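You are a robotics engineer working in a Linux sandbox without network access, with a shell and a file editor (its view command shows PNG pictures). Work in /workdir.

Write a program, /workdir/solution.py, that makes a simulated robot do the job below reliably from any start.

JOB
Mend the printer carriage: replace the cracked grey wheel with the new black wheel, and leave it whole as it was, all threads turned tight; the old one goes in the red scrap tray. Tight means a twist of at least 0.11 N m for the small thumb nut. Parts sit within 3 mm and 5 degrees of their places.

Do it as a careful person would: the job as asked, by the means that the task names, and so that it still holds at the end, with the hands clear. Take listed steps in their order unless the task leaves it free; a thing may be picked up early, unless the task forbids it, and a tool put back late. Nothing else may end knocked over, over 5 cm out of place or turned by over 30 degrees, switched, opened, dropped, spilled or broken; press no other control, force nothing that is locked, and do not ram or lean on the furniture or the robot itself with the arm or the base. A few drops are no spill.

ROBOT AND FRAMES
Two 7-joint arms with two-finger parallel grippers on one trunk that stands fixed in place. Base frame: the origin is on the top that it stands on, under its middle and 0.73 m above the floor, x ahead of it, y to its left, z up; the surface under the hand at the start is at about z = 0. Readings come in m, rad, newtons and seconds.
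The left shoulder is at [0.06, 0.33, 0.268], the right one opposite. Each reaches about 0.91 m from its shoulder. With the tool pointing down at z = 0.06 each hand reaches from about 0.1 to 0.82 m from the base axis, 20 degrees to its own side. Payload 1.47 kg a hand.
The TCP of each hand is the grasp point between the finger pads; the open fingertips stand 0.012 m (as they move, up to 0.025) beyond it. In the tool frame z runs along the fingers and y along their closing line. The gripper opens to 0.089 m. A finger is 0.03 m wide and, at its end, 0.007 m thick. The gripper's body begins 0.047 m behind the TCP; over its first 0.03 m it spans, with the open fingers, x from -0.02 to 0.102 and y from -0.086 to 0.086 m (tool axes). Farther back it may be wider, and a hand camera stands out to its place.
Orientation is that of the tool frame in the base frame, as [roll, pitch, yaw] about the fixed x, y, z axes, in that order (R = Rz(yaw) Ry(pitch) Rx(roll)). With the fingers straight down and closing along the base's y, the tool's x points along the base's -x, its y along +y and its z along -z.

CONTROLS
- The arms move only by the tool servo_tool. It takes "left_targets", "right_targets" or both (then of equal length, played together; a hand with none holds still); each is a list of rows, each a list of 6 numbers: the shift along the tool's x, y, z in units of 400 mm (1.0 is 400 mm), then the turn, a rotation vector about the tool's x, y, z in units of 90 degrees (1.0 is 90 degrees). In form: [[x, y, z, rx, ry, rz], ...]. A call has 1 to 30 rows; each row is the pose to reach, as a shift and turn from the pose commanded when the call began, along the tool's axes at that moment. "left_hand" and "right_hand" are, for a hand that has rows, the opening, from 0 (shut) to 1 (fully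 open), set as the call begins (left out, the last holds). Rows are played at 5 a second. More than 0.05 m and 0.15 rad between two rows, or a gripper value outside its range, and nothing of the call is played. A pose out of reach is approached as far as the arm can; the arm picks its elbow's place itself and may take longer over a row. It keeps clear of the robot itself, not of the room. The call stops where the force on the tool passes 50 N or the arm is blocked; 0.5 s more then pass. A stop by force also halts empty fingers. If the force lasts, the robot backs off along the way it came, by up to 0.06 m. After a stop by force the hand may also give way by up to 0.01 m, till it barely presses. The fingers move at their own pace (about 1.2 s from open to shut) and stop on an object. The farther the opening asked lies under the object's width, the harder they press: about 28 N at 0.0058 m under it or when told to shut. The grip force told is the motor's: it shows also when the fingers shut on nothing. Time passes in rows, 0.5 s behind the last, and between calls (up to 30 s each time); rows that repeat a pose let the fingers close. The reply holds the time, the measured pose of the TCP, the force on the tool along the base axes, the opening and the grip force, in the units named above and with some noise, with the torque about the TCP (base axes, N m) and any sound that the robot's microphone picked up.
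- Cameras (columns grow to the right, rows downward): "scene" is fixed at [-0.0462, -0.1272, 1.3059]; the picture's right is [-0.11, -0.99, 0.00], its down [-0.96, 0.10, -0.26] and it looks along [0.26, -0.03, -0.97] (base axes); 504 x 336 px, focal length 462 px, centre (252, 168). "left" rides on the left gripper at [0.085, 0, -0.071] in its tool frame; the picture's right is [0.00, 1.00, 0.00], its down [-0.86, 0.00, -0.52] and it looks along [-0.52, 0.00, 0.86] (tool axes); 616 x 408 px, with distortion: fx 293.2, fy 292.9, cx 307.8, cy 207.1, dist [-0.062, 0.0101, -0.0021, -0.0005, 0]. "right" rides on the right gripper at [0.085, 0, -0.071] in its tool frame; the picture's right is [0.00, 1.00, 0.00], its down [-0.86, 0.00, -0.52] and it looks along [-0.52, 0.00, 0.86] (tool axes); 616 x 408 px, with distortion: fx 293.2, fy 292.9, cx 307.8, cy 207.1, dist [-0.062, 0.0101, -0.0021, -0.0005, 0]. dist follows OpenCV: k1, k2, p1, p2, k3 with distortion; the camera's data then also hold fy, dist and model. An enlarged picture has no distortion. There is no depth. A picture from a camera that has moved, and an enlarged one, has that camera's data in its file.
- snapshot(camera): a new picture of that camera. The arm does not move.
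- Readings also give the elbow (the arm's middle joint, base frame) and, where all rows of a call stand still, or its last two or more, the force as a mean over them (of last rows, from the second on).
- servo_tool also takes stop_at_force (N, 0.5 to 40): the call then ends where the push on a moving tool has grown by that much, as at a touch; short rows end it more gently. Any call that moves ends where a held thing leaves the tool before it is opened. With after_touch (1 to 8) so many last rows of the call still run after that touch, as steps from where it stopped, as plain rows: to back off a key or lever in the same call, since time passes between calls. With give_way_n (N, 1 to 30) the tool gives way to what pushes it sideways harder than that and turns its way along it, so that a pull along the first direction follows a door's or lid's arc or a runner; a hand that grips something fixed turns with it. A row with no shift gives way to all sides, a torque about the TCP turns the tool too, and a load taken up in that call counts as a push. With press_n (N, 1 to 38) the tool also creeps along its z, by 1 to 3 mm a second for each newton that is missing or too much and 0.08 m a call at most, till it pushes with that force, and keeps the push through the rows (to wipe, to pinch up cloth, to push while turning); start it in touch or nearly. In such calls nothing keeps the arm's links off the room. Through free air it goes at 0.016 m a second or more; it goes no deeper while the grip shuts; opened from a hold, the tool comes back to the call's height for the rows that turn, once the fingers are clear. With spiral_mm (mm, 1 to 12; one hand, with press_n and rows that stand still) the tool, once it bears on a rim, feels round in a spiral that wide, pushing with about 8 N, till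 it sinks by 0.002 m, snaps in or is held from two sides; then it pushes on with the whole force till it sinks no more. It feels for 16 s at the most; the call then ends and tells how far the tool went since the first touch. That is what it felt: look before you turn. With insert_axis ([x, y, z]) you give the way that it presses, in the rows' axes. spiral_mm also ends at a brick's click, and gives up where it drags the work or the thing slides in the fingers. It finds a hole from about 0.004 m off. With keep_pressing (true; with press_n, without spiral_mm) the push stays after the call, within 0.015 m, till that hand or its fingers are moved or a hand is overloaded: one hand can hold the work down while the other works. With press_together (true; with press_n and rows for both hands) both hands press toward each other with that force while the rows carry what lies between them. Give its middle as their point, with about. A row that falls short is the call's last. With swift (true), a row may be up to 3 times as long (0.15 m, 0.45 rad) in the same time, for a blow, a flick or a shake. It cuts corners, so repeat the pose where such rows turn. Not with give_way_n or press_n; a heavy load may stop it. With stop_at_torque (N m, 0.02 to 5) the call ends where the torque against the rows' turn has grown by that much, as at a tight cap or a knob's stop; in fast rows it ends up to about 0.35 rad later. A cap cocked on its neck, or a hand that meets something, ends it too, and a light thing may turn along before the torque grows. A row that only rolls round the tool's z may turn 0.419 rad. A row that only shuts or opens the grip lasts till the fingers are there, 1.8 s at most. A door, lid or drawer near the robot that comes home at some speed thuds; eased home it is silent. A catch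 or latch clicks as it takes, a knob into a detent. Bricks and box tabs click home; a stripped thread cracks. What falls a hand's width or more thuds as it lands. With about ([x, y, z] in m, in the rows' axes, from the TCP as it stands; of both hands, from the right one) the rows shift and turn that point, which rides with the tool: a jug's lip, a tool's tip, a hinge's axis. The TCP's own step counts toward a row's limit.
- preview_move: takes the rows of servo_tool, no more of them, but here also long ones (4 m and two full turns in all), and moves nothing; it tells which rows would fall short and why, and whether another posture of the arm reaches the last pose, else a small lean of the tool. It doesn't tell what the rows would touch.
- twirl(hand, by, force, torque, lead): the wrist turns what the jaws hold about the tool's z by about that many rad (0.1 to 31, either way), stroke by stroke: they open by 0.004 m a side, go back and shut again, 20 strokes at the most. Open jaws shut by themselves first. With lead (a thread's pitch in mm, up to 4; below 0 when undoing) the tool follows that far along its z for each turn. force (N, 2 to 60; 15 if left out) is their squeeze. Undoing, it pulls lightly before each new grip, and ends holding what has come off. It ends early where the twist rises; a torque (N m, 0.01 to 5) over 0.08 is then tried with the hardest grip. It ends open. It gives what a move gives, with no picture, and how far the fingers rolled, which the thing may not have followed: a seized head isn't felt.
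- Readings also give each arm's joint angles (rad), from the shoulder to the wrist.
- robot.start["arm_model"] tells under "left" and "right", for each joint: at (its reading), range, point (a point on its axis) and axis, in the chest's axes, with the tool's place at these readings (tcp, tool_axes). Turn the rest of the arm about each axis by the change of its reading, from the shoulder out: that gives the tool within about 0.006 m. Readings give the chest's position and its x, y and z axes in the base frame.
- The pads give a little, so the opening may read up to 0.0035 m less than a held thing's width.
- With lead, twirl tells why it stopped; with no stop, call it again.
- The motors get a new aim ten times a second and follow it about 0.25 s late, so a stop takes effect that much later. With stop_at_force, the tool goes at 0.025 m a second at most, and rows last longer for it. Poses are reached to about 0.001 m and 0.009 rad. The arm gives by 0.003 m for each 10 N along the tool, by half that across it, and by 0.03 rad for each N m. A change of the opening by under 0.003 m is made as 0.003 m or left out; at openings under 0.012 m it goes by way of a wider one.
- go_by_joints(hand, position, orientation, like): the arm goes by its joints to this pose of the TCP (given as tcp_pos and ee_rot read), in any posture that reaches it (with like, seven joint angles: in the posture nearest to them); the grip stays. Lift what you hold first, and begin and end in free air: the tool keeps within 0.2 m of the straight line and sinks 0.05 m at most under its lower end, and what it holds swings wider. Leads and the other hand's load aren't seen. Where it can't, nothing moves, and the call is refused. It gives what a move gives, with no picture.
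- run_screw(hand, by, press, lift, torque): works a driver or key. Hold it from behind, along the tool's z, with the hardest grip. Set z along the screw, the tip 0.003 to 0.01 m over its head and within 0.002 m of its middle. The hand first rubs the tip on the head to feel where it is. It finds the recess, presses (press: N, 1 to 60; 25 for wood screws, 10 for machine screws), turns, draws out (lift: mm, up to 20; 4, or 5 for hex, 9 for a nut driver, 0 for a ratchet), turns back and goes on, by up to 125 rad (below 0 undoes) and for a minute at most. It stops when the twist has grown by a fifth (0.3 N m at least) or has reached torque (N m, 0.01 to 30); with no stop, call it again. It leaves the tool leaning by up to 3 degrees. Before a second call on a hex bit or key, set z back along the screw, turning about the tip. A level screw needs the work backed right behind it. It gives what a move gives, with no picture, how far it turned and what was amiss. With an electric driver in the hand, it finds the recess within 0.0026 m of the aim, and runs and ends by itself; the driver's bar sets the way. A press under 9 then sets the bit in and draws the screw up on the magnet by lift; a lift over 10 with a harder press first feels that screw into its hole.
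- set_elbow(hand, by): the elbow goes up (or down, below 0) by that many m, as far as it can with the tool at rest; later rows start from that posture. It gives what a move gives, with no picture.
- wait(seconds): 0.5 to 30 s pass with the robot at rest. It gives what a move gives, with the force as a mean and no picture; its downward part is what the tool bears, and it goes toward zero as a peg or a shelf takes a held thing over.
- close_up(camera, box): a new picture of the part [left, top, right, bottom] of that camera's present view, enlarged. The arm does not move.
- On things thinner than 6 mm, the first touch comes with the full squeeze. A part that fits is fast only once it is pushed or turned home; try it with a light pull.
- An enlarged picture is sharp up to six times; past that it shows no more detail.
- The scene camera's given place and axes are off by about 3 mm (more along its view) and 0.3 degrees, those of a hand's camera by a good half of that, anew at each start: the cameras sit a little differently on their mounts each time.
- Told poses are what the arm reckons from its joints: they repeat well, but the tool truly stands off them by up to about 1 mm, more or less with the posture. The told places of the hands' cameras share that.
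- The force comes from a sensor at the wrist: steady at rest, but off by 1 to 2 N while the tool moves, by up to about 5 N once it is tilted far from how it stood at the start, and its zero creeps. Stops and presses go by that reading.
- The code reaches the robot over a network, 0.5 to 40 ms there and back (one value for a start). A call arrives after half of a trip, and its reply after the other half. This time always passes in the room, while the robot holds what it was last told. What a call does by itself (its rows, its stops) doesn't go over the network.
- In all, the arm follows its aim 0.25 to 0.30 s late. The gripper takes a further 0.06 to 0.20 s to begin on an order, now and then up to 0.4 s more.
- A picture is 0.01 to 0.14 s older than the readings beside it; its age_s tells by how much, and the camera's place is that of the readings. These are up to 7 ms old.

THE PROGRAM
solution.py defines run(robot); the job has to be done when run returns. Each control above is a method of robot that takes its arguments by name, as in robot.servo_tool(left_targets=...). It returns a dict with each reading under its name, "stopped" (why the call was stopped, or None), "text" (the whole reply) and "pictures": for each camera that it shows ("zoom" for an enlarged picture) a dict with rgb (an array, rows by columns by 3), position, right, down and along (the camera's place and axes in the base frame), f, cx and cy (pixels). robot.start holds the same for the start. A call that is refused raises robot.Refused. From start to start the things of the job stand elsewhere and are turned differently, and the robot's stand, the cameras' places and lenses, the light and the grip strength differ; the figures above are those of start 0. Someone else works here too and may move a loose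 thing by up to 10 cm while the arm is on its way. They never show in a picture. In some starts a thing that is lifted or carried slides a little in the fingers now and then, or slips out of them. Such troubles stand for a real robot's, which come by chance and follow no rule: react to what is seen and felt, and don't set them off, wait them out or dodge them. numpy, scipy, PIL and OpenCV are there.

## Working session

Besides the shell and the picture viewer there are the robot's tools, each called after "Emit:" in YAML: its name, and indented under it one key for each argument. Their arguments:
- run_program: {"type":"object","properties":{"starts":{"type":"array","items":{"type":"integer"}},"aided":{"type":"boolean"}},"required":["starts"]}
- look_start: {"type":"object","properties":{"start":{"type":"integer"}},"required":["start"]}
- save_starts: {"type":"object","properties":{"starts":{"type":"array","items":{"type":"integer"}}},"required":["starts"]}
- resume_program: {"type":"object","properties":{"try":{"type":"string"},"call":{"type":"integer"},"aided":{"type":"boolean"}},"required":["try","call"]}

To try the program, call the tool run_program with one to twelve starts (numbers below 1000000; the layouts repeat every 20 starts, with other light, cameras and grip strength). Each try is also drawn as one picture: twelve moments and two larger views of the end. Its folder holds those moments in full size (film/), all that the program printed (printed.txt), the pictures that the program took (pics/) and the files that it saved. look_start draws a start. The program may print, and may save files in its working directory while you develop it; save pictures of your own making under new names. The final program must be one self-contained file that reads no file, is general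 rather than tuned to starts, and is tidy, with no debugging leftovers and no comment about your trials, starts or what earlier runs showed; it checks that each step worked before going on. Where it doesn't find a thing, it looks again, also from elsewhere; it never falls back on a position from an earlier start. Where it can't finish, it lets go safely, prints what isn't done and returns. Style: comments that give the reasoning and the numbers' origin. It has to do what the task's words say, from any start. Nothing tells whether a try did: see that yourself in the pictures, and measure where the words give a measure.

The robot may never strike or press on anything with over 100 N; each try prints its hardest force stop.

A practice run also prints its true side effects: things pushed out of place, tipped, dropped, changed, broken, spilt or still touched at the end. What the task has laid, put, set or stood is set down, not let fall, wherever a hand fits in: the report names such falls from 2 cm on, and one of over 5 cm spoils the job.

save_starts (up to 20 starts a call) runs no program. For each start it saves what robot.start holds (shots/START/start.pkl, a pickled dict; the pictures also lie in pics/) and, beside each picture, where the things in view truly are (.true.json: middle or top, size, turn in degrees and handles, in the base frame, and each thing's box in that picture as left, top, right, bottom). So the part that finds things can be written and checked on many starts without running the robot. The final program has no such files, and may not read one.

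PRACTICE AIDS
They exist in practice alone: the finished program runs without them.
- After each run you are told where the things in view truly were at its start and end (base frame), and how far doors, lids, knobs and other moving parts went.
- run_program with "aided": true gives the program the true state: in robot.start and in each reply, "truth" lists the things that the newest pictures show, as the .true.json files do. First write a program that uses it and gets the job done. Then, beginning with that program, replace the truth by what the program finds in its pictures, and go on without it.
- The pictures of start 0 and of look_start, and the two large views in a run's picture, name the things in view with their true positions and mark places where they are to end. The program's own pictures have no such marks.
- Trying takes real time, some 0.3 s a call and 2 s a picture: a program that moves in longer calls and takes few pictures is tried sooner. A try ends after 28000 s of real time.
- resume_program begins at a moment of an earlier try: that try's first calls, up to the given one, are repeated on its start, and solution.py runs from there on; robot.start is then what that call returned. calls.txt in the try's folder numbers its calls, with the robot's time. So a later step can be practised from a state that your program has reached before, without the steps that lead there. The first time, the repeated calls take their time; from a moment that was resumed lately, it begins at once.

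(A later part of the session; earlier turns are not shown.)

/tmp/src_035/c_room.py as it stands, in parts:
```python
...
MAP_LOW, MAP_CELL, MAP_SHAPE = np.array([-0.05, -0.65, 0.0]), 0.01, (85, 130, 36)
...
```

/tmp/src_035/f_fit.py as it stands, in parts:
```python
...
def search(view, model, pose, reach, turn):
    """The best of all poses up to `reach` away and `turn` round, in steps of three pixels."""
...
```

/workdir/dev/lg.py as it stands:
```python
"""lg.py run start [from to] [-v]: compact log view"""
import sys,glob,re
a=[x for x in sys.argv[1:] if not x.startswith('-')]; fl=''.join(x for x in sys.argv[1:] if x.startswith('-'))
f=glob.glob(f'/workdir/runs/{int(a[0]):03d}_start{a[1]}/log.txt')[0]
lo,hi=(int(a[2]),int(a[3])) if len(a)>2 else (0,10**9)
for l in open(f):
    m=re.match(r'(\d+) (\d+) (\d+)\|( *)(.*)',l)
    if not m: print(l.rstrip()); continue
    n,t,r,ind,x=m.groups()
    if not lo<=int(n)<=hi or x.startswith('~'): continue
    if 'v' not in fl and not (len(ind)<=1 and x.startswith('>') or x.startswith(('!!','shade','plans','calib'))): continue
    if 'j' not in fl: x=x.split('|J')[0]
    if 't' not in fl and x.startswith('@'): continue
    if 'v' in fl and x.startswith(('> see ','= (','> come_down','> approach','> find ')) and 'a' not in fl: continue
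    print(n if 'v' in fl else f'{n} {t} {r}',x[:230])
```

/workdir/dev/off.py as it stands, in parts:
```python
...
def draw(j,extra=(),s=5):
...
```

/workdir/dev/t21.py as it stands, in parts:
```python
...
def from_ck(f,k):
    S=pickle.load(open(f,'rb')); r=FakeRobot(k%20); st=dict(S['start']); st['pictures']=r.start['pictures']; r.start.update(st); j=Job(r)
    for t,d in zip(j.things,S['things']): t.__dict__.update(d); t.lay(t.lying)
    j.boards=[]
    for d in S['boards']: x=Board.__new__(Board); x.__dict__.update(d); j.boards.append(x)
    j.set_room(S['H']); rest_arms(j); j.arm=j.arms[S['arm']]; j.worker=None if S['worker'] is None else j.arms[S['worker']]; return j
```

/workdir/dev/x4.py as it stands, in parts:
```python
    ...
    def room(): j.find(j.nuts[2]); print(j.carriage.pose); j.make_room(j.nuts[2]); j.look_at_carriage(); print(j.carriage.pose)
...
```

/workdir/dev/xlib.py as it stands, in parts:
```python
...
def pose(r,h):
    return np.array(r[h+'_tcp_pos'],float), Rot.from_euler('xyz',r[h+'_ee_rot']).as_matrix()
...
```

```bash
cd /workdir && cat > dev/t42.py <<'E'
exec(open('/workdir/dev/t21.py').read())
j=from_ck('/workdir/runs/035_start81/ck312.pkl',81)
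for t in j.things: print(t.name,None if t.pose is None else np.round(t.pose,3),t.lying)
cv2.imwrite('/tmp/m81.png',draw(j,[],6)[:,:,::-1])
w=j.new; print(w.lying,w.pinch)
H=j.room.heights; i=((w.pose[:2]-MAP_LOW[:2])/MAP_CELL).astype(int); np.set_printoptions(linewidth=200)
print((H[i[0]-7:i[0]+8,i[1]-7:i[1]+8]*1000).astype(int))
E
python dev/t42.py; cat src/c_room.py
```

```text
carriage [ 0.227 -0.028  0.     0.     0.     6.197] upright
scrap tray [ 0.335 -0.215  0.     0.     0.     1.152] upright
black wheel [0.312 0.354 0.    0.    0.    4.716] on its side
grey wheel [ 0.335 -0.215  0.004  0.     0.    -0.61 ] upright
back plate [ 0.266  0.184  0.001  0.     0.    -0.789] upright
thumb nut 1 [0.3   0.099 0.    0.    0.    0.26 ] upright
thumb nut 2 [ 0.341  0.039  0.001  0.     0.    -0.262] upright
thumb nut 3 [ 0.281 -0.12   0.     0.     0.    -0.522] upright
on its side [0.    0.    0.003]
[[84 84 84  0  0  0 82 83 83  0  0  0  0 80 80]
 [84 84 84  0  0  0  0 83 83  0  0  0  0 80 80]
 [ 0  0  0  0  0  0  0  0  0  0  0  0  0 80 80]
 [ 0  0  0  0  0  0  0  0  0  0  0  0  0 80 80]
 [ 0  0  0  0  0  0  0  0  0  0  0  0  0 80 80]
 [83 86 86  0  0  0  0  0  0  0  0  0  0  0  0]
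 [85 86 86  0  0  0  0  0  0  0  0  0  0  0  0]
 [85 86 86  0  0  0  0  0  0  0  0  0  0 80 80]
 [ 0  0  0  0  0  0  0  0  0  0  0  0  0 80 80]
 [ 0  0  0  0  0  0  0  0  0  0  0  0  0 80 80]
 [ 0  0  0  0  0  0  0  0  0  0  0  0  0 80 80]
 [ 0  0  0  0  0  0  0  0  0  0  0  0  0 80 80]
 [ 0  0  0  0  0  0  0  0  0  0  0  0 80 80 80]
 [ 0  0  0  0  0  0  0  0  0  0  0  0 80 80 80]
 [ 0  0  0  0  0  0  0  0  0  0  0  0 80 80 80]]

# ----------------------------------------------------------------------------
# Clearances: the hand as boxes, the arm as balls, the room as a distance field
# ----------------------------------------------------------------------------

FULL_OPEN = 0.089
MAP_LOW, MAP_CELL, MAP_SHAPE = np.array([-0.05, -0.65, 0.0]), 0.01, (85, 130, 36)


def tip_length(width):
    """How far the fingertips stand beyond the TCP: they swing back as the gripper opens."""
    return float(np.interp(width, [0.04, 0.062, 0.08, FULL_OPEN], [0.025, 0.021, 0.0155, 0.012]))


@functools.lru_cache(None)
def hand_shape(width):
    """The hand's boxes (low and high corner, tool frame) and points on their faces; sizes as seen from the side."""
    half, knuckle, tip = width / 2, 0.064 + 0.25 * width, tip_length(width)
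    boxes = np.array([
        ((-0.015, half, -0.005), (0.015, half + 0.010, tip)),         # finger ends
        ((-0.015, -half - 0.010, -0.005), (0.015, -half, tip)),
        ((-0.016, half, -0.030), (0.016, half + 0.022, -0.005)),      # finger roots
        ((-0.016, -half - 0.022, -0.030), (0.016, -half, -0.005)),
        ((-0.012, -knuckle, -0.085), (0.012, knuckle, -0.034)),       # knuckles
        ((-0.028, -0.055, -0.080), (0.028, 0.055, -0.042)),           # body
        ((-0.038, -0.055, -0.180), (0.038, 0.055, -0.080)),
        ((-0.056, -0.022, -0.118), (-0.030, 0.022, -0.082)),          # box on its back
        ((0.030, -0.008, -0.125), (0.085, 0.008, -0.088)),            # camera stalk
        ((0.072, -0.015, -0.100), (0.104, 0.015, -0.070))])           # camera
    points = []
    for low, high in boxes:
        ticks = [np.linspace(a, b, int(np.ceil((b - a) / 0.016)) + 1) for a, b in zip(low, high)]
        lattice = np.array(list(itertools.product(*ticks)))
        points.append(lattice[((lattice == low) | (lattice == high)).any(1)])
    return boxes, np.vstack(points)


def box_gap(points, low, high):
    """Distance from points to a box along the axes, below 0 inside."""
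    out = np.maximum(low - points, points - high)
    return np.linalg.norm(np.maximum(out, 0), axis=-1) + np.minimum(out.max(-1), 0)


def rod_gap(points, a, b, radius):
    a, b = np.asarray(a, float), np.asarray(b, float)
    along = np.clip((points - a) @ (b - a) / ((b - a) @ (b - a)), 0, 1)
    return np.linalg.norm(points - a - along[:, None] * (b - a), axis=1) - radius


def ball_gap(points, centres, radii):
    return (cdist(points, centres) - radii).min(1)


class Stance:
    """The space that an arm takes up at given joint angles and opening."""

    def __init__(self, kinematics, joints, width):
        self.joints = np.array(joints)
        self.position, self.frame, at_joint, axes = kinematics.forward(joints)
        self.boxes, local = hand_shape(round(float(width), 3))
        self.points = self.position + local @ self.frame.T
        self.fingers = local[:, 2] > -0.02
        # The links are 0.1 m thick; the shoulder, elbow and wrist housings bulge along their axes.
        shoulder, elbow, wrist, behind = at_joint[1], at_joint[3], at_joint[5], -self.frame[:, 2]
        upper = at_joint[2] - shoulder
        bend = wrist + axes[4] * ((elbow - wrist) @ axes[4])
        column = [(at(shoulder, z), 0.052) for z in np.arange(0.02, shoulder[2], 0.035)]
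        trunk = column + [(shoulder + k * upper + side * axes[1], 0.055) for k in (0, 0.2, 0.4) for side in (-0.065, 0, 0.065)]
        trunk += [(shoulder + k * upper, 0.055) for k in (0.6, 0.8)]
        limb = [(elbow + side * axes[3], 0.055) for side in (-0.055, 0.055)]
        limb += [(bend + k * (wrist - bend), 0.06) for k in np.linspace(0, 0.85, 7)]
        limb += [(wrist + side * axes[5], 0.047) for side in (-0.04, 0.04)]
        limb += [(self.position + k * behind, 0.046) for k in (0.18, 0.21, 0.24, 0.27)]
        self.centres, self.radii = (np.array(x) for x in zip(*trunk, *limb))
        self.column, self.trunk = len(column), len(trunk)  # how many of the balls are those parts

    def gap_to(self, points):
        """Distance from points to this arm and its hand."""
        local = (points - self.position) @ self.frame
        to_hand = box_gap(local[:, None], self.boxes[:, 0], self.boxes[:, 1]).min(1)
        return np.minimum(to_hand, ball_gap(points, self.centres, self.radii))

    def gap_to_arm(self, other):
        hand = other.gap_to(self.points).min()
        if hand < 0.03:
            hand = min(hand, self.gap_to(other.points).min())
        # The robot itself stops a hand that comes within about 0.02 m of the other arm's shoulder or upper arm.
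        shoulder = ball_gap(self.points, other.centres[other.column:other.trunk], other.radii[other.column:other.trunk])
        return min(hand, shoulder.min() - 0.022, (other.gap_to(self.centres) - self.radii).min())

    def gap_to_self(self):
        """From the hand and its wrist to the column and the upper arm."""
        centres, radii = self.centres[:self.trunk], self.radii[:self.trunk]
        return min(ball_gap(self.points, centres, radii).min(),
                   (ball_gap(self.centres[-6:], centres, radii) - self.radii[-6:]).min())


class Room:
    """What the arms keep clear of: the top, the robot's mast, a height map, and the job's things as boxes."""

    def __init__(self, heights, things):
        self.heights, self.things = heights, things
        empty = (np.arange(MAP_SHAPE[2]) + 0.5) * MAP_CELL > heights[..., None]
        empty[0, 0, 0] = False  # a distance field needs one filled cell
        outside, inside = (ndimage.distance_transform_edt(cells) - 0.5 for cells in (empty, ~empty))
        self.field = np.where(empty, outside, -inside) * MAP_CELL

    def mapped_gap(self, points):
        cells = (points - MAP_LOW) / MAP_CELL - 0.5
        beyond = np.linalg.norm(cells - np.clip(cells, 0, np.array(MAP_SHAPE) - 1), axis=1) * MAP_CELL
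        return ndimage.map_coordinates(self.field, cells.T, order=1, mode="nearest") + beyond / 2

    def allow_for(self, middle, radius):
        """The map is drawn wide. Round a part that lies within its margin, takes back what the part takes up."""
        lacking = radius + 0.002 - self.mapped_gap(middle[None])[0]
        if lacking > 0:
            cells = MAP_LOW + (np.moveaxis(np.indices(MAP_SHAPE), 0, -1) + 0.5) * MAP_CELL
            self.field += lacking * ramp(np.linalg.norm(cells - middle, axis=-1), 0.14, 0.08)

    def gap_to(self, points, skip=()):
        gaps = [self.mapped_gap(points),
                # The mast between the arms: its foot, its flat head and the pole that leans back from it.
                np.maximum(np.hypot(points[:, 0], points[:, 1]) - 0.052, points[:, 2] - 0.09),
                box_gap(points, np.array([-0.13, -0.026, 0.085]), np.array([0.076, 0.026, 0.109])),
                rod_gap(points, (-0.005, 0, 0.11), (-0.20, 0, 0.70), 0.028)]
        gaps += [thing.gap_to(points) for thing in self.things if thing.pose is not None and thing not in skip]
        return np.min(gaps, axis=0)

    def gap(self, stance, skip=()):
        """The least clearance of an arm. Its fingers may come down to the top; nothing else may."""
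        centres, radii = stance.centres[stance.trunk:], stance.radii[stance.trunk:]
        return min(self.gap_to(stance.points, skip).min(), (self.gap_to(centres) - radii).min(),
                   stance.points[~stance.fingers, 2].min(), (centres[:, 2] - radii).min(), stance.gap_to_self())
```

View /tmp/m81.png

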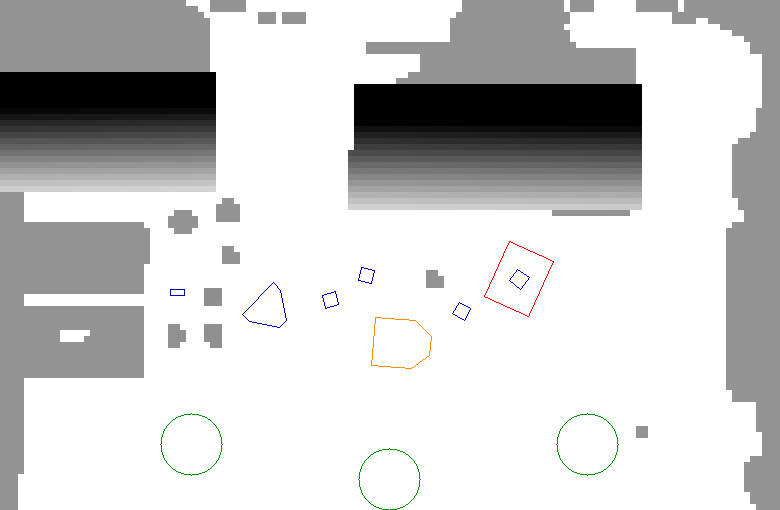

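```bash
cd /workdir && python dev/lg.py 35 81 15 52 -v -a | grep -v "# se\|# go" | cut -c1-170 | head -70; ls runs/035_start81/pics | sed -n 1,45p | tr '\n' ' '
```

```text
37 > try_places  carriage <16>
37 > inspect  carriage [ 0.203  -0.017   0.      0.      0.      5.4454]
39 > see  carriage [ 0.203  -0.017   0.      0.      0.      5.4454]
40 fit 201.1,-19.7,-0.3 310.8 d -1.9,-2.7,-0.3,0.0,0.0,-20.3 s 0.86
41 > try_places  scrap tray <16>
41 > inspect  scrap tray [ 0.335  -0.217   0.      0.      0.      1.1519]
42 > see  scrap tray [ 0.335  -0.217   0.      0.      0.      1.1519]
44 > try_places  black wheel <16>
44 > inspect  black wheel [ 0.331 -0.069  0.     0.     0.     0.   ]
46 fit 332.9,-70.5,1.5 0.0 d 1.9,-1.5,1.5,0.0,0.0,0.0 s 0.49
46 fit 334.7,-65.7,-0.1 17.0 d 3.7,3.3,-0.1,0.0,0.0,295.9 s 0.23
46 fit 334.6,-67.7,-0.3 24.6 d 3.6,1.3,-0.3,0.0,0.0,-93.8 s 0.21
46 fit 332.3,-69.9,-0.2 70.0 d 1.3,-0.9,-0.2,0.0,0.0,175.4 s 0.23
46 fit 332.1,-72.2,-0.3 100.7 d 1.1,-3.2,-0.3,0.0,0.0,186.4 s 0.24
46 fit 332.5,-74.6,0.0 124.6 d 1.5,-5.6,0.0,0.0,0.0,80.4 s 0.27
46 fit 332.9,-76.0,0.1 136.5 d 1.9,-7.0,0.1,0.0,0.0,-235.3 s 0.23
46 fit 334.7,-65.7,-0.1 197.0 d 3.7,3.3,-0.1,0.0,0.0,295.9 s 0.23
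46 fit 334.6,-67.7,-0.3 204.6 d 3.6,1.3,-0.3,0.0,0.0,-93.8 s 0.21
46 fit 332.3,-69.9,-0.2 250.0 d 1.3,-0.9,-0.2,0.0,0.0,175.4 s 0.23
46 fit 332.1,-72.2,-0.3 280.7 d 1.1,-3.2,-0.3,0.0,0.0,186.4 s 0.24
46 fit 332.5,-74.6,0.0 304.6 d 1.5,-5.6,0.0,0.0,0.0,80.4 s 0.27
46 fit 332.9,-76.0,0.1 316.5 d 1.9,-7.0,0.1,0.0,0.0,-235.3 s 0.23
46 > inspect  black wheel [0.325 0.293 0.    0.    0.    0.   ]
48 fit 317.6,291.8,0.3 0.0 d -7.4,-1.2,0.3,0.0,0.0,0.0 s 0.12
48 fit 311.6,296.8,0.2 20.4 d -13.4,3.8,0.2,0.0,0.0,356.8 s 0.35
48 fit 309.8,281.5,0.2 31.5 d -15.2,-11.5,0.2,0.0,0.0,26.6 s 0.58
48 fit 318.5,287.6,-0.1 42.7 d -6.5,-5.4,-0.1,0.0,0.0,-301.7 s 0.19
48 fit 319.5,290.1,0.0 95.3 d -5.5,-2.9,0.0,0.0,0.0,93.2 s 0.21
48 fit 320.3,290.6,0.0 103.5 d -4.7,-2.4,0.0,0.0,0.0,-288.3 s 0.21
48 fit 312.3,289.9,-0.1 171.4 d -12.7,-3.1,-0.1,0.0,0.0,373.3 s 0.15
48 fit 311.6,296.8,0.2 200.4 d -13.4,3.8,0.2,0.0,0.0,356.8 s 0.35
48 fit 309.8,281.5,0.2 211.5 d -15.2,-11.5,0.2,0.0,0.0,26.6 s 0.58
48 fit 318.5,287.6,-0.1 222.7 d -6.5,-5.4,-0.1,0.0,0.0,-301.7 s 0.19
48 fit 319.5,290.1,0.0 275.3 d -5.5,-2.9,0.0,0.0,0.0,93.2 s 0.21
48 fit 320.3,290.6,0.0 283.5 d -4.7,-2.4,0.0,0.0,0.0,-288.3 s 0.21
48 fit 312.3,289.9,-0.1 351.4 d -12.7,-3.1,-0.1,0.0,0.0,373.3 s 0.15
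48 > inspect  black wheel [0.313 0.363 0.    0.    0.    0.   ]
50 fit 314.8,358.5,0.1 0.0 d 1.8,-4.5,0.1,0.0,0.0,0.0 s 0.09
50 fit 301.4,364.0,-0.4 -3.9 d -11.6,1.0,-0.4,0.0,0.0,-68.9 s 0.55
50 fit 315.1,352.7,0.1 49.1 d 2.1,-10.3,0.1,0.0,0.0,332.8 s 0.31
50 fit 314.0,354.1,0.1 68.7 d 1.0,-8.9,0.1,0.0,0.0,151.8 s 0.24
50 fit 312.0,354.3,0.0 90.2 d -1.0,-8.7,0.0,0.0,0.0,3.9 s 0.63
50 fit 312.3,354.3,0.1 100.2 d -0.7,-8.7,0.1,0.0,0.0,-345.7 s 0.39
50 fit 315.2,362.2,0.1 164.6 d 2.2,-0.8,0.1,0.0,0.0,254.5 s 0.23
50 fit 301.4,364.0,-0.4 176.1 d -11.6,1.0,-0.4,0.0,0.0,-68.9 s 0.55
50 fit 315.1,352.7,0.1 229.1 d 2.1,-10.3,0.1,0.0,0.0,332.8 s 0.31
50 fit 314.0,354.1,0.1 248.7 d 1.0,-8.9,0.1,0.0,0.0,151.8 s 0.24
50 fit 312.0,354.3,0.0 270.2 d -1.0,-8.7,0.0,0.0,0.0,3.9 s 0.63
50 fit 312.3,354.3,0.1 280.2 d -0.7,-8.7,0.1,0.0,0.0,-345.7 s 0.39
50 fit 315.2,362.2,0.1 344.6 d 2.2,-0.8,0.1,0.0,0.0,254.5 s 0.23
51 > loosen 
51 > hold  0.0700
51 > approach  carriage . 0.0888
000_left.json 000_left.png 000_right.json 000_right.png 000_scene.json 000_scene.png 008_left.json 008_left.png 010_left.json 010_left.png 012_left.json 012_left.png 014_left.json 014_left.png 016_left.json 016_left.png 019_left.json 019_left.png 021_left.json 021_left.png 023_left.json 023_left.png 026_right.json 026_right.png 029_right.json 029_right.png 031_right.json 031_right.png 033_right.json 033_right.png 035_right.json 035_right.png 037_right.json 037_right.png 040_right.json 040_right.png 042_right.json 042_right.png 046_zoom.json 046_zoom.png 047_right.json 047_right.png 050_right.json 050_right.png 051_right.json 
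```

```bash
cd /workdir && sed -n '/^def likely_places/,$p' src/e_survey.py; grep -n "^def \|^class \|^[A-Z_]* *=" src/e_survey.py src/f_fit.py
```

```text
def likely_places(kind, views, boards):
    """Scores and poses where the kind's colour fills its shape and not the border round it, best first."""
    z, likeness, shape, yaws = LOOKS[kind]
    picture = fused(views, boards, z, likeness)
    ticks = np.arange(-40, 41) * MAP_CELL / FINE
    offsets = np.stack(np.meshgrid(ticks, ticks, indexing="ij"), -1)
    scores = []
    for yaw in np.radians(yaws):
        inside = shape(offsets @ rot_z(yaw)[:2, :2])
        away = ndimage.distance_transform_edt(~ndimage.binary_fill_holes(inside))
        border = (away > 1.5) & (away < 7)
        scores.append(cv2.filter2D(picture, -1, (inside / inside.sum() - border / border.sum()).astype(np.float32)))
    best, turn = np.max(scores, axis=0), np.argmax(scores, axis=0)
    if "wheel" in kind:  # any dark spot would pass for a wheel, but a loose wheel has bare table round it
        border = in_ring(0.02, 0.028)(offsets)
        best *= np.abs(cv2.filter2D(fused(views, boards, 0.0, is_table), -1, border / border.sum())) ** 0.5
    peaks = np.argwhere((best == ndimage.maximum_filter(best, 15)) & (best > 0.12))
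    grid = top_grid()
    found = [(best[i, j], upright_pose(grid[i, j], 0.0, np.radians(yaws[turn[i, j]]))) for i, j in peaks]
    return sorted(found, key=lambda item: -item[0])


def is_table(rgb):
    """Smooth, without colour, and neither as white as paper nor as dark as the mast."""
    grey = cv2.GaussianBlur(rgb.mean(-1), (0, 0), 1.2)
    smooth = cv2.GaussianBlur(rgb, (0, 0), 1.2)
    slope = np.hypot(*np.gradient(np.log(grey + 0.1)))
    plain = (slope < 0.035) & (np.ptp(smooth, axis=-1) < 0.06 + 0.12 * grey) & (grey > 0.3) & (grey < 1.5)
    return ndimage.binary_opening(plain, iterations=2)


def stereo_points(first, second):
    """Corners followed from one picture into the next and back, as points in space."""
    greys = [cv2.equalizeHist(cv2.cvtColor(v.rgb, cv2.COLOR_RGB2GRAY)) for v in (first, second)]
    plain = cv2.cvtColor(first.rgb, cv2.COLOR_RGB2GRAY)
    corners = cv2.goodFeaturesToTrack(plain, 1500, 0.01, 4, mask=(~own_hand(first)).astype(np.uint8))
    if corners is None:
        return np.zeros((0, 3))
    rays, points = first.rays(corners), []
    for level in (0.02, 0.12, 0.2):  # the tracker needs a first guess, so try low, middle and high ones
        reach = (level - first.origin[2]) / np.minimum(rays[:, 2], -0.2)
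        guess = second.project(first.origin + rays * reach[:, None]).astype(np.float32).reshape(-1, 1, 2)
        options = dict(winSize=(13, 13), maxLevel=1, flags=cv2.OPTFLOW_USE_INITIAL_FLOW)
        there, found, _ = cv2.calcOpticalFlowPyrLK(greys[0], greys[1], corners, guess, **options)
        patches = [np.array([cv2.getRectSubPix(grey, (9, 9), tuple(map(float, p)), patchType=cv2.CV_32F).ravel()
                             for p in np.clip(pixels[:, 0], 0, [first.width - 1, first.height - 1])])
                   for grey, pixels in zip(greys, (corners, there))]
        a, b = (p - p.mean(1, keepdims=True) for p in patches)
        alike = (a * b).sum(1) / np.sqrt((a * a).sum(1) * (b * b).sum(1) + 1e-6)
        others, base = second.rays(there), second.origin - first.origin
        normals = np.cross(rays, others)
        size = np.maximum(np.linalg.norm(normals, axis=1), 1e-6)
        reach = (np.cross(base, others) * normals).sum(1) / size ** 2
        meet = np.abs(normals @ base) / size < 0.002 * reach  # the rays pass within 0.6 pixel
        good = (found[:, 0] > 0) & second.inside(there[:, 0], 5) & (alike > 0.9) & meet & (reach > 0.1) & (reach < 0.7)
        points.append((first.origin + rays * reach[:, None])[good])
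    return np.vstack(points)


def raised_points(sweeps, feet):
    """Points above the table and off the robot, from rows of pictures taken a step apart."""
    points = np.vstack([stereo_points(*pair) for sweep in sweeps for pair in zip(sweep, sweep[1:])])
    points = points[(points[:, 2] > 0.025) & (points[:, 2] < 0.31) & ~on_robot(points[:, :2], feet, 0.16)]
    return points[cKDTree(points).query(points, k=8)[0][:, -1] < 0.02]  # stray matches stand alone


def on_robot(xy, feet, radius):
    return (cdist(xy, feet).min(1) < radius) | ((xy[:, 0] < 0.09) & (np.abs(xy[:, 1]) < 0.07))


def leaning_boards(points):
    """Steep planes that many of the points lie on."""
    random, boards = np.random.default_rng(0), []
    while len(points) > 50 and len(boards) < 3:
        best = np.zeros(len(points), bool)
        for _ in range(400):
            a = points[random.integers(len(points))]
            distance = np.linalg.norm(points - a, axis=1)
            near = points[distance < 0.15]
            normal = np.cross(*(near[random.integers(len(near), size=2)] - a))
            normal /= np.linalg.norm(normal) + 1e-12
            on = (np.abs((points - a) @ normal) < 0.005) & (distance < 0.45)
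            if 0.2 < abs(normal[2]) < 0.8 and on.sum() > best.sum():
                best = on
        if best.sum() < 40:
            break
        # Points far along the plane from the rest belong to something else that happens to line up.
        links = cKDTree(points[best]).sparse_distance_matrix(cKDTree(points[best]), 0.06)
        groups = connected_components(links, directed=False)[1]
        best[best] = groups == np.argmax(np.bincount(groups))
        if best.sum() >= 40 and np.ptp(points[best, 2]) > 0.08:
            boards.append(Board(points[best]))
            best |= (np.abs(points @ boards[-1].normal - boards[-1].offset) < 0.03) & (boards[-1].height(points[:, :2]) > 0)
        points = points[~best]
    return boards


def coarse(fine):
    return fine.reshape(MAP_SHAPE[0], FINE, MAP_SHAPE[1], FINE, *fine.shape[2:]).mean((1, 3))


def bare_table(views, boards, feet, things):
    """The cells that a view shows bare; also those of the robot and the job's things, which have shapes of their own."""
    shown = sum((values > 0.9) * (weight > 0) for values, weight in top_views(views, boards, 0.0, is_table))
    grid = coarse(top_grid())
    bare = (coarse(shown >= 1) > 0.7) | on_robot(grid.reshape(-1, 2), feet, 0.085).reshape(MAP_SHAPE[:2])
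    for thing in things:
        if thing.pose is not None:  # its shadow is about half as wide as it is high
            bare |= thing.gap_to(np.dstack([grid, np.full(bare.shape, 0.005)])) < max(0.025, 0.45 * thing.blocks[..., 2].max())
    return bare


def height_map(bare, points, boards):
    grid = coarse(top_grid())
    bare = ~ndimage.binary_opening(~bare, np.ones((2, 2)))  # slivers are shadows' edges
    for board in boards:
        points = points[np.abs(points @ board.normal - board.offset) > 0.02]
    cells = ((points[:, :2] - MAP_LOW[:2]) / MAP_CELL).astype(int)
    within = ((cells >= 0) & (cells < MAP_SHAPE[:2])).all(1)
    # Whatever hides the table counts as 0.08 m high at least, a little over the small things on the bench.
    heights = np.full(MAP_SHAPE[:2], 0.08)
    np.maximum.at(heights, tuple(cells[within].T), points[within, 2] + 0.01)
    heights = np.where(bare, 0.0, ndimage.maximum_filter(heights, 3))
    for board in boards:
        heights = np.where(board.height(grid) > 0, board.height(grid), heights)
    return heights
src/e_survey.py:6:FINE = 5  # top views have five cells to one of the height map
src/e_survey.py:10:def top_grid():
src/e_survey.py:16:def own_hand(view):
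src/e_survey.py:28:def balanced(view):
src/e_survey.py:38:class Board:
src/e_survey.py:68:def top_views(views, boards, z, likeness):
src/e_survey.py:82:def fused(views, boards, z, likeness):
src/e_survey.py:90:def warmth(rgb):
src/e_survey.py:96:def is_orange_or_brass(rgb):
src/e_survey.py:101:def is_brass(rgb):
src/e_survey.py:106:def is_red(rgb):
src/e_survey.py:111:def contrast(rgb):
src/e_survey.py:118:def is_colourless(rgb):
src/e_survey.py:123:def is_dark(rgb):
src/e_survey.py:127:def is_marked(rgb):
src/e_survey.py:131:def in_plate(local):
src/e_survey.py:136:def from_studs(local):
src/e_survey.py:140:def in_plate_with_nuts(local):
src/e_survey.py:144:def in_tyres(local):
src/e_survey.py:148:def in_ring(inner, outer):
src/e_survey.py:152:def in_tray(local):
src/e_survey.py:157:LOOKS = {"carriage": (0.081, is_orange_or_brass, in_plate_with_nuts, range(0, 360, 8)),
src/e_survey.py:166:def likely_places(kind, views, boards):
src/e_survey.py:188:def is_table(rgb):
src/e_survey.py:197:def stereo_points(first, second):
src/e_survey.py:225:def raised_points(sweeps, feet):
src/e_survey.py:232:def on_robot(xy, feet, radius):
src/e_survey.py:236:def leaning_boards(points):
src/e_survey.py:263:def coarse(fine):
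src/e_survey.py:267:def bare_table(views, boards, feet, things):
src/e_survey.py:278:def height_map(bare, points, boards):
src/f_fit.py:6:FAINT_EDGE = 3.0     # grey levels a pixel; the grain makes about 1
src/f_fit.py:7:MOUNT_DOUBT = 0.003  # how far a hand's camera may sit off its told place along its view
src/f_fit.py:10:def circle(xy, z, radius):
src/f_fit.py:17:def polygon(corners, z):
src/f_fit.py:26:class Model:
src/f_fit.py:55:class SideModel(Model):
src/f_fit.py:74:def drawn(view, outline, pose):
src/f_fit.py:83:def gradients(view):
src/f_fit.py:89:def edge_strength(view, pixels, normals):
src/f_fit.py:96:def search(view, model, pose, reach, turn):
src/f_fit.py:118:def nearest_edges(view, outline, pose, span):
src/f_fit.py:131:def misfit(view, outline, pose, edges):
src/f_fit.py:138:def fit(view, model, pose, free, reach=0.0, turn=0.0):
src/f_fit.py:160:def fit_level(view, model, pose, turn, doubt):
src/f_fit.py:172:def calibrate(views, model, poses):
src/f_fit.py:197:def nut_outlines(xy=(0, 0), foot=0.0):
src/f_fit.py:202:def wheel_outlines(xy=(0, 0), foot=0.0):
src/f_fit.py:207:def plate_outlines(foot=0.0):
src/f_fit.py:212:def carriage_model(wheels, plate, nuts):
src/f_fit.py:234:def brightness(view, points):
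src/f_fit.py:239:def tyre_shade(view, pose):
```

```bash
cd /workdir && sed -n 1,243p src/f_fit.py; ls runs/035_start81/pics | grep zoom.png | head -5; cat dev/mont.py | head -12
```

```text
# ----------------------------------------------------------------------------
# Close looks: outlines of the parts fitted to the edges in an enlarged picture
# ----------------------------------------------------------------------------

FAINT_EDGE = 3.0     # grey levels a pixel; the grain makes about 1
MOUNT_DOUBT = 0.003  # how far a hand's camera may sit off its told place along its view


def circle(xy, z, radius):
    """An outline is an array of points, each with the direction of the edge there."""
    turn = np.linspace(0, 2 * np.pi, max(20, int(5000 * radius)), endpoint=False)
    outward = np.c_[np.cos(turn), np.sin(turn), 0 * turn]
    return np.stack([at(xy, z) + radius * outward, np.cross(UP, outward)], 1)


def polygon(corners, z):
    edges = []
    for a, b in zip(corners, np.roll(corners, -1, 0)):
        length = np.linalg.norm(b - a)
        edges += [(at(a + (b - a) * k / length, z), at((b - a) / length, 0))
                  for k in np.arange(0.002, length - 0.0015, 0.0015)]
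    return np.array(edges)


class Model:
    """An outline in a thing's own frame, with upright cylinders (xy, radius, foot, top) that can hide parts of it."""

    def __init__(self, outlines, cylinders=()):
        self.outline, self.cylinders = np.concatenate(outlines), cylinders
        low, high = self.outline[:, 0].min(0), self.outline[:, 0].max(0)
        self.middle = (low + high) / 2

    def seen(self, view, pose):
        """The part of the outline that the view can show."""
        points = self.outline[:, 0]
        to_eye = (view.origin - pose[:3]) @ turned(pose) - points
        free = np.ones(len(points), bool)
        for xy, radius, foot, top in self.cylinders:
            for z in np.linspace(foot, top, 4):
                share = (z - points[:, 2]) / to_eye[:, 2]
                passing = points[:, :2] + to_eye[:, :2] * share[:, None]
                free &= (z < points[:, 2] + 0.003) | (np.linalg.norm(passing - xy, axis=1) > radius + 0.0005)
        points = placed(pose, points)
        free &= view.inside(view.project(points), 4)
        # The hand's fingers and what they hold: does the line of sight cross one of their boxes?
        local, eye = (points - view.position) @ view.frame, (view.origin - view.position) @ view.frame
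        sight = np.where(np.abs(eye - local) < 1e-9, 1e-9, eye - local)
        for low, high in view.hiders:
            entry, leave = np.sort([(low - local) / sight, (high - local) / sight], axis=0)
            free &= np.maximum(entry.max(1), 0.02) > leave.min(1)
        return self.outline[free]


class SideModel(Model):
    """A round part on its side, as barrels (radius, from y, to y). Their flanks and the near halves of their rims show."""

    def __init__(self, barrels):
        self.barrels, self.axis = barrels, barrels[0][0] * UP
        super().__init__(self.facing(UP))

    def facing(self, eye):
        turn, outlines = rot([0, np.arctan2(eye[0], eye[2]), 0]) @ rot([-np.pi / 2, 0, 0]), []
        for radius, first, last in self.barrels:  # drawn round z, with the eye toward -y
            rims = np.concatenate([circle((0, 0), end, radius - 0.0003) for end in (first, last)])
            flanks = [((x, 0, z), UP) for x in (-radius, radius) for z in np.arange(first + 0.001, last - 0.0005, 0.001)]
            outlines += [rims[rims[:, 0, 1] < -0.2 * radius], np.array(flanks)]
        return [outline @ turn.T + [self.axis, np.zeros(3)] for outline in outlines]

    def seen(self, view, pose):
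        return Model(self.facing((view.origin - pose[:3]) @ turned(pose) - self.axis)).seen(view, pose)


def drawn(view, outline, pose):
    """The outline's pixels and its normals in the picture."""
    points, directions = placed(pose, outline[:, 0]), outline[:, 1] @ turned(pose).T
    pixels = view.project(points)
    along = view.project(points + 1e-4 * directions) - pixels
    return pixels, along[:, ::-1] * [1, -1] / np.maximum(np.linalg.norm(along, axis=1), 1e-9)[:, None]


@functools.lru_cache(8)
def gradients(view):
    """Per colour; the square root lifts the edges of the dark parts."""
    lifted = cv2.GaussianBlur(np.sqrt(view.rgb.astype(np.float32) * 255 + 800), (0, 0), 1.3)
    return cv2.Sobel(lifted, -1, 1, 0, scale=0.125), cv2.Sobel(lifted, -1, 0, 1, scale=0.125)


def edge_strength(view, pixels, normals):
    """How much more the colour changes across the outline than along it. Pixels: tries by points by 2."""
    gx, gy = (cv2.remap(g, pixels.astype(np.float32), None, cv2.INTER_LINEAR) for g in gradients(view))
    nx, ny = normals[:, :1], normals[:, 1:]
    return np.sqrt(np.maximum(((gx * nx + gy * ny) ** 2 - (gx * ny - gy * nx) ** 2).sum(-1), 0))


def search(view, model, pose, reach, turn):
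    """The best of all poses up to `reach` away and `turn` round, in steps of three pixels."""
    outline = model.seen(view, pose)
    if len(outline) < 10:
        return pose
    outline = outline[::max(1, len(outline) // 130)]
    middle, lever = placed(pose, model.middle), np.abs(outline[:, 0] - model.middle).max()
    step = 3 * np.linalg.norm(middle - view.origin) / view.focal[0]
    ticks = np.arange(-np.ceil(reach / step), np.ceil(reach / step) + 1) * step
    shifts = np.array([(x, y, 0.0) for x in ticks for y in ticks])[:30000]
    best = (-1.0, pose)
    for yaw in np.linspace(-turn, turn, 2 * int(np.ceil(turn * min(lever, 0.02) / step)) + 1):
        trial = pose + [0, 0, 0, 0, 0, yaw]
        trial[:3] = middle - turned(trial) @ model.middle
        points = placed(trial, outline[:, 0])
        strength = edge_strength(view, view.project(points + shifts[:, None]), drawn(view, outline, trial)[1])
        scores = (strength / (strength + FAINT_EDGE)).mean(1)
        if scores.max() > best[0]:
            best = (scores.max(), trial + np.r_[shifts[np.argmax(scores)], 0, 0, 0])
    return best[1]


def nearest_edges(view, outline, pose, span):
    """For each point of the outline: the edge up to `span` pixels across it, the normal, and a weight."""
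    pixels, normals = drawn(view, outline, pose)
    offsets = np.arange(-span, span + 0.1, 0.5)
    strength = edge_strength(view, pixels + offsets[:, None, None] * normals, normals)
    peak = (strength[1:-1] >= strength[:-2]) & (strength[1:-1] > strength[2:])
    rating = peak * strength[1:-1] / (strength[1:-1] + FAINT_EDGE) * np.exp(-(offsets[1:-1, None] / span) ** 2)
    k, i = np.argmax(rating, 0) + 1, np.arange(len(pixels))
    before, top, after = strength[k - 1, i], strength[k, i], strength[k + 1, i]
    offset = offsets[k] + 0.25 * np.clip((after - before) / np.maximum(2 * top - before - after, 1e-6), -1, 1)
    return pixels + offset[:, None] * normals, normals, (rating.max(0) > 0) * ramp(top, 0.5 * FAINT_EDGE, 2 * FAINT_EDGE)


def misfit(view, outline, pose, edges):
    """Pixels between outline and edges. Those beyond a pixel or so count ever less: they belong to something else."""
    found, normals, weights = edges
    off = ((view.project(placed(pose, outline[:, 0])) - found) * normals).sum(1)
    return np.sqrt(weights) * np.sign(off) * np.sqrt(np.log1p(off ** 2))


def fit(view, model, pose, free, reach=0.0, turn=0.0):
    """The pose that fits the picture, and the share of the outline that then lies on edges.

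    `free` says how far each of the six numbers may be expected to stray; 0 keeps it.
    """
    pose = search(view, model, pose, reach, turn) if reach else np.array(pose, float)
    guess, loose = pose.copy(), np.flatnonzero(free)
    spread = np.eye(6)[loose] * free
    for span in (7, 4, 3):
        outline = model.seen(view, pose)
        if len(outline) < 10:
            return pose, 0.0
        edges = nearest_edges(view, outline, pose, span)
        # Neighbouring points err together, so ten of them count as one reading good to a pixel.
        steps = least_squares(lambda x: np.r_[0.3 * misfit(view, outline, guess + x @ spread, edges), x],
                              (pose - guess)[loose] / np.array(free)[loose], max_nfev=20).x
        pose = guess + steps @ spread
    found, _, weights = nearest_edges(view, outline, pose, 3)
    close = np.linalg.norm(found - drawn(view, outline, pose)[0], axis=1) < 1.6
    return pose, float((close & (weights > 0.3)).sum() / max(len(outline), 0.4 * len(model.outline)))


def fit_level(view, model, pose, turn, doubt):
    """Fits a thing that stands at the pose's height, up to 0.012 m from it and `turn` round.

    A camera that is off along its view, by about `doubt`, shows the thing too large or too small. So the fit may
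    leave that height, and is then taken back to it along the line of sight.
    """
    found, support = fit(view, model, pose, (0.01, 0.01, doubt, 0, 0, turn), 0.012, turn)
    sight = placed(found, model.middle) - view.origin
    found[:3] += sight * (pose[2] - found[2]) / sight[2]
    return found, support


def calibrate(views, model, poses):
    """The camera's error on its mount, from one thing seen at several rolls of the wrist; and that thing's pose.

    A thing that stands still seems to go round with the wrist by just that error.
    """
    poses = [fit(view, model, pose, (0.003, 0.003, MOUNT_DOUBT, 0, 0, 0.02))[0] for view, pose in zip(views, poses)]
    outlines = [model.seen(view, pose) for view, pose in zip(views, poses)]
    edges = [nearest_edges(view, outline, pose, 3) for view, outline, pose in zip(views, outlines, poses)]
    guess = upright_pose(np.mean(poses, axis=0), 0.0, poses[0][5])
    # The mounts are good to 0.002 m across and 0.2 degrees, and the table is at z = 0 within the arm's 0.001 m.
    spread = np.r_[0.002, 0.002, MOUNT_DOUBT, [0.0035] * 3, 0.01, 0.01, 0.001, 0.004, 0.004, 0.1]

    def residuals(x):
        error, pose = (x * spread)[:6], guess + (x * spread)[6:]
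        return np.concatenate([x] + [0.3 * misfit(v.mounted(error), o, pose, e) for v, o, e in zip(views, outlines, edges)])

    def offsets(x):
        error, pose = (x * spread)[:6], guess + (x * spread)[6:]
        return np.concatenate([x] + [0.1 * e[2] * ((drawn(v.mounted(error), o, pose)[0] - e[0]) * e[1]).sum(1)
                                     for v, o, e in zip(views, outlines, edges)])

    steps = least_squares(residuals, least_squares(offsets, np.zeros(12)).x).x * spread
    return steps[:6], guess + steps[6:]


def nut_outlines(xy=(0, 0), foot=0.0):
    """The top's rim, just inside the knurl, and the bore's chamfer."""
    return [circle(xy, foot + NUT_HEIGHT, radius) for radius in (0.0107, 0.00365)]


def wheel_outlines(xy=(0, 0), foot=0.0):
    """The bearing's two bright rings, and the edge of the tyre's flat side."""
    return [circle(xy, foot + WHEEL_HEIGHT, radius) for radius in (0.00355, 0.00465, 0.00675, 0.00755, 0.0098)]


def plate_outlines(foot=0.0):
    top = foot + PLATE_HEIGHT
    return [polygon(PLATE_OUTLINE, top)] + [circle(xy, top, 0.0037) for xy in STUDS]


def carriage_model(wheels, plate, nuts):
    """The carriage with the wheels (three flags), the plate and the nuts (three heights or None) that are on it."""
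    corners = DECK_MIDDLE + (DECK_HALF - 0.0004) * np.array([[-1, -1], [1, -1], [1, 1], [-1, 1]])
    outlines, cylinders = [polygon(corners, DECK_Z + 0.002)], []
    for xy, wheel, nut in zip(STUDS, wheels, nuts):
        cylinders.append((xy, STUD_RADIUS, WHEEL_SEAT, STUD_TOP))
        if wheel:
            cylinders.append((xy, WHEEL_RADIUS, WHEEL_SEAT, WHEEL_SEAT + WHEEL_HEIGHT))
        if nut is None:
            outlines.append(circle(xy, STUD_TOP, 0.0015))
        else:
            outlines += nut_outlines(xy, nut)
            cylinders.append((xy, NUT_RADIUS, nut, nut + NUT_HEIGHT))
        if not plate:
            outlines += wheel_outlines(xy, WHEEL_SEAT) if wheel else [circle(xy, WHEEL_SEAT, 0.006)]
    if plate:
        outlines += plate_outlines(PLATE_SEAT)
        spine = [(0, y) for y in np.linspace(0, 0.043, 6)] + [(x, 0.043) for x in np.linspace(-0.028, 0.028, 8)]
        cylinders += [(np.array(xy), 0.01, PLATE_SEAT, PLATE_SEAT + PLATE_HEIGHT) for xy in spine]
    return Model(outlines, cylinders)


def brightness(view, points):
    pixels = view.project(points).astype(np.float32)[None]
    return cv2.remap(view.rgb.mean(-1).astype(np.float32), pixels, None, cv2.INTER_LINEAR)[0]


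def tyre_shade(view, pose):
    """A wheel's bevel against its bright ring. Glare lights up a black tyre's flat side, but never all its bevel."""
    bevel = brightness(view, pose[:3] + circle((0, 0), WHEEL_HEIGHT - 0.001, 0.011)[:, 0])
    ring = brightness(view, pose[:3] + circle((0, 0), WHEEL_HEIGHT, 0.00715)[:, 0])
    return float(np.percentile(bevel, 40) / max(np.median(ring), 1.0))
046_zoom.png
054_zoom.png
057_zoom.png
060_zoom.png
067_zoom.png
import sys
from PIL import Image, ImageDraw
out=sys.argv[1]; cols=int(sys.argv[2]); sc=float(sys.argv[3]); fs=sys.argv[4:]
ims=[Image.open(f).convert('RGB') for f in fs]
w=int(max(i.width for i in ims)*sc); h=int(max(i.height for i in ims)*sc)
M=Image.new('RGB',(w*cols,h*((len(ims)+cols-1)//cols)))
for k,(i,f) in enumerate(zip(ims,fs)):
    i=i.resize((int(i.width*sc),int(i.height*sc)),Image.LANCZOS)
    ImageDraw.Draw(i).text((3,3),'/'.join(f.split('/')[-3:]),fill=(255,255,0))
    M.paste(i,((k%cols)*w,(k//cols)*h))
M.save(out)
```

```bash
cd /workdir && python - <<'E'
import glob,re
rows=[]
for f in sorted(glob.glob('runs/0[23]*_start*/log.txt')):
    L=open(f).read().split('\n'); r=[]
    for i,l in enumerate(L):
        m=re.search(r'> (inspect|see) +(black wheel|grey wheel)',l)
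        if m:
            s=next((re.search(r' s (\S+)',x)[1] for x in L[i+1:i+14] if ' fit ' in x),None)
            if s: r.append(f"{m[2][0]}{m[1][0]}{s[1:]}")
    if r and int(f[5:8])>=29: print(f[5:16],' '.join(r)[:120])
E
```

```text
029_start41 bi.00 gs.00 bs.99 gs.00
029_start43 bi.00 gs.00 bs.96 bs.96 bs.97 bs.97 bs.98 bs.97
029_start44 bi.00 gs.00 bs.93
029_start45 bi.97 gs.91 gs.00 bs.96 gs.99
029_start46 bi.96 gs.99 bs.96 bs.97 bs.98 bs.97 bs.96 bs.96
029_start47 bi.99 gs.99 bs.88 bs.00 bi.98 bs.86
029_start50 bi.00 gs.00 bs.93 bs.80
029_start56 bi.99 gs.00 bs.92 gs.99
030_start43 bi.94 gs.00 bs.75 bs.96 gs.00
030_start44 bi.00
030_start46 bi.96 gs.00 bs.88 bs.82 bs.77
030_start47 bi.00 gs.00 bs.00 gs.00
030_start48 bi.00 gs.87 gs.95 bs.98 bs.00 bi.99 bs.94 bs.97 gs.99
030_start50 bi.00 gs.00 bs.97 gs.98
030_start57 bi.00 gs.94 bs.83 gs.96
030_start58 bi.00 gs.94 gs.97 bs.77 bs.94 gs.00
031_start44 bi.00 gs.99 bs.83 gs.00
031_start46 bi.95
031_start51 bi.95 gs.97 bs.97 bs.95 bs.94
031_start52 bi.00 gs.00 bs.95 bs.00 bs.98 gs.00
031_start53 bi.99 gs.95 bs.75 bs.98 gs.98
031_start54 bi.98 gs.00 bs.90 bs.77 gs.00
031_start55 bi.99 gs.00 bs.94 gs.00
031_start59 bi.96 gs.98 bs.98 bs.88 bs.89 gs.97
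032_start54 bs.91
033_start46 bi.94 gs.99 bs.88 bs.76 gs.99
033_start51 bi.94 gs.00 bs.91 gs.98
033_start60 bi.00 gs.76 bs.00 bs.87 gs.99
033_start61 bi.99 gs.00 bs.00 gs.00
033_start62 bi.00 gs.99 bs.95 gs.99
033_start63 bi.00 gs.00 bs.85 bi.96 bs.00 gs.00
033_start65 bi.00 gs.00 bs.80 gs.00
033_start67 bi.00 gs.00 bs.98 gs.00
033_start69 bi.00 gs.00 bs.95 gs.00
033_start76 bi.00 gs.98 bs.89
033_start77 bi.97 gs.97 bs.91 gs.96
033_start78 bi.00 gs.00 bs.88 bs.98 gs.00
034_start60 bi.99
034_start62 bi.00
034_start63 bi.00
034_start76 bi.00
035_start81 bi.49 bi.12 bi.09 gs.99
035_start84 bi.99 gs.00 bs.98 gs.00
035_start85 bi.00 gs.81 bs.78 bs.00 bi.00 bs.78 gs.98
035_start86 bi.98 gs.97 bs.85 bs.97 gs.99
035_start88 bi.00 gs.00 bs.97 gs.00
035_start90 bi.00 gs.99 bs.95 gs.98
035_start92 bi.00 gs.00 bs.95 bs.00 gs.00
035_start93 bi.00 gs.00 bs.79 bs.00 gs.00
035_start94 bi.97 gs.99 bs.95 gs.00
035_start95 bi.00 gs.00 bs.00 bs.00 bi.96 bs.80 gs.00
035_start96 bi.99 gs.99 bs.73 gs.99
035_start99 bi.93 gs.00 bs.93 bs.70 gs.00
```

```bash
cd /workdir && python dev/mont.py /tmp/a.png 2 1 runs/035_start81/pics/{054,057,060,046}_zoom.png; python dev/lg.py 35 81 42 47 -v -a -t | cut -c1-200 | grep -v " fit " | head -20
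```

```text
42 # se r hand=1.0 n=7 P 335.0,-217.0,199.7 -60 F -0.2,-0.2,0.0 T -0.01 w 0.0888  
42 > see  scrap tray [ 0.335  -0.217   0.      0.      0.      1.1519]
43 @ snap r he 210,-11,44/-49 wh 333,-68,5/130 wh 216,31,59/-49 wh 253,-11,59/-49 pl 218,-4,70/-49 nu 202,-18,84/-49 nu 216,31,84/-49 nu 253,-11,84/-49 GW 202,-18,59/-49 tr 336,-215,4/67 tr 336,-215,1
44 @ snap r he 210,-11,44/-49 wh 333,-68,5/130 wh 216,31,59/-49 wh 253,-11,59/-49 pl 218,-4,70/-49 nu 202,-18,84/-49 nu 216,31,84/-49 nu 253,-11,84/-49 GW 202,-18,59/-49 tr 336,-215,4/67 tr 336,-215,1
44 > try_places  black wheel <16>
44 > inspect  black wheel [ 0.331 -0.069  0.     0.     0.     0.   ]
45 # se r hand=1.0 n=7 P 330.2,-68.5,199.3 -15 F -0.7,0.9,0.5 T 0.01 w 0.0888  
46 @ clos r he 210,-11,44/-49 wh 333,-68,5/130 wh 216,31,59/-49 wh 253,-11,59/-49 pl 218,-4,70/-49 nu 202,-18,84/-49 nu 216,31,84/-49 nu 253,-11,84/-49 GW 202,-18,59/-49 tr 336,-215,4/67 tr 336,-215,1
46 > inspect  black wheel [0.325 0.293 0.    0.    0.    0.   ]
47 # se r hand=1.0 n=11 P 325.9,292.9,199.9 30 F -0.2,0.0,0.7 T 0.0 w 0.0888  
```

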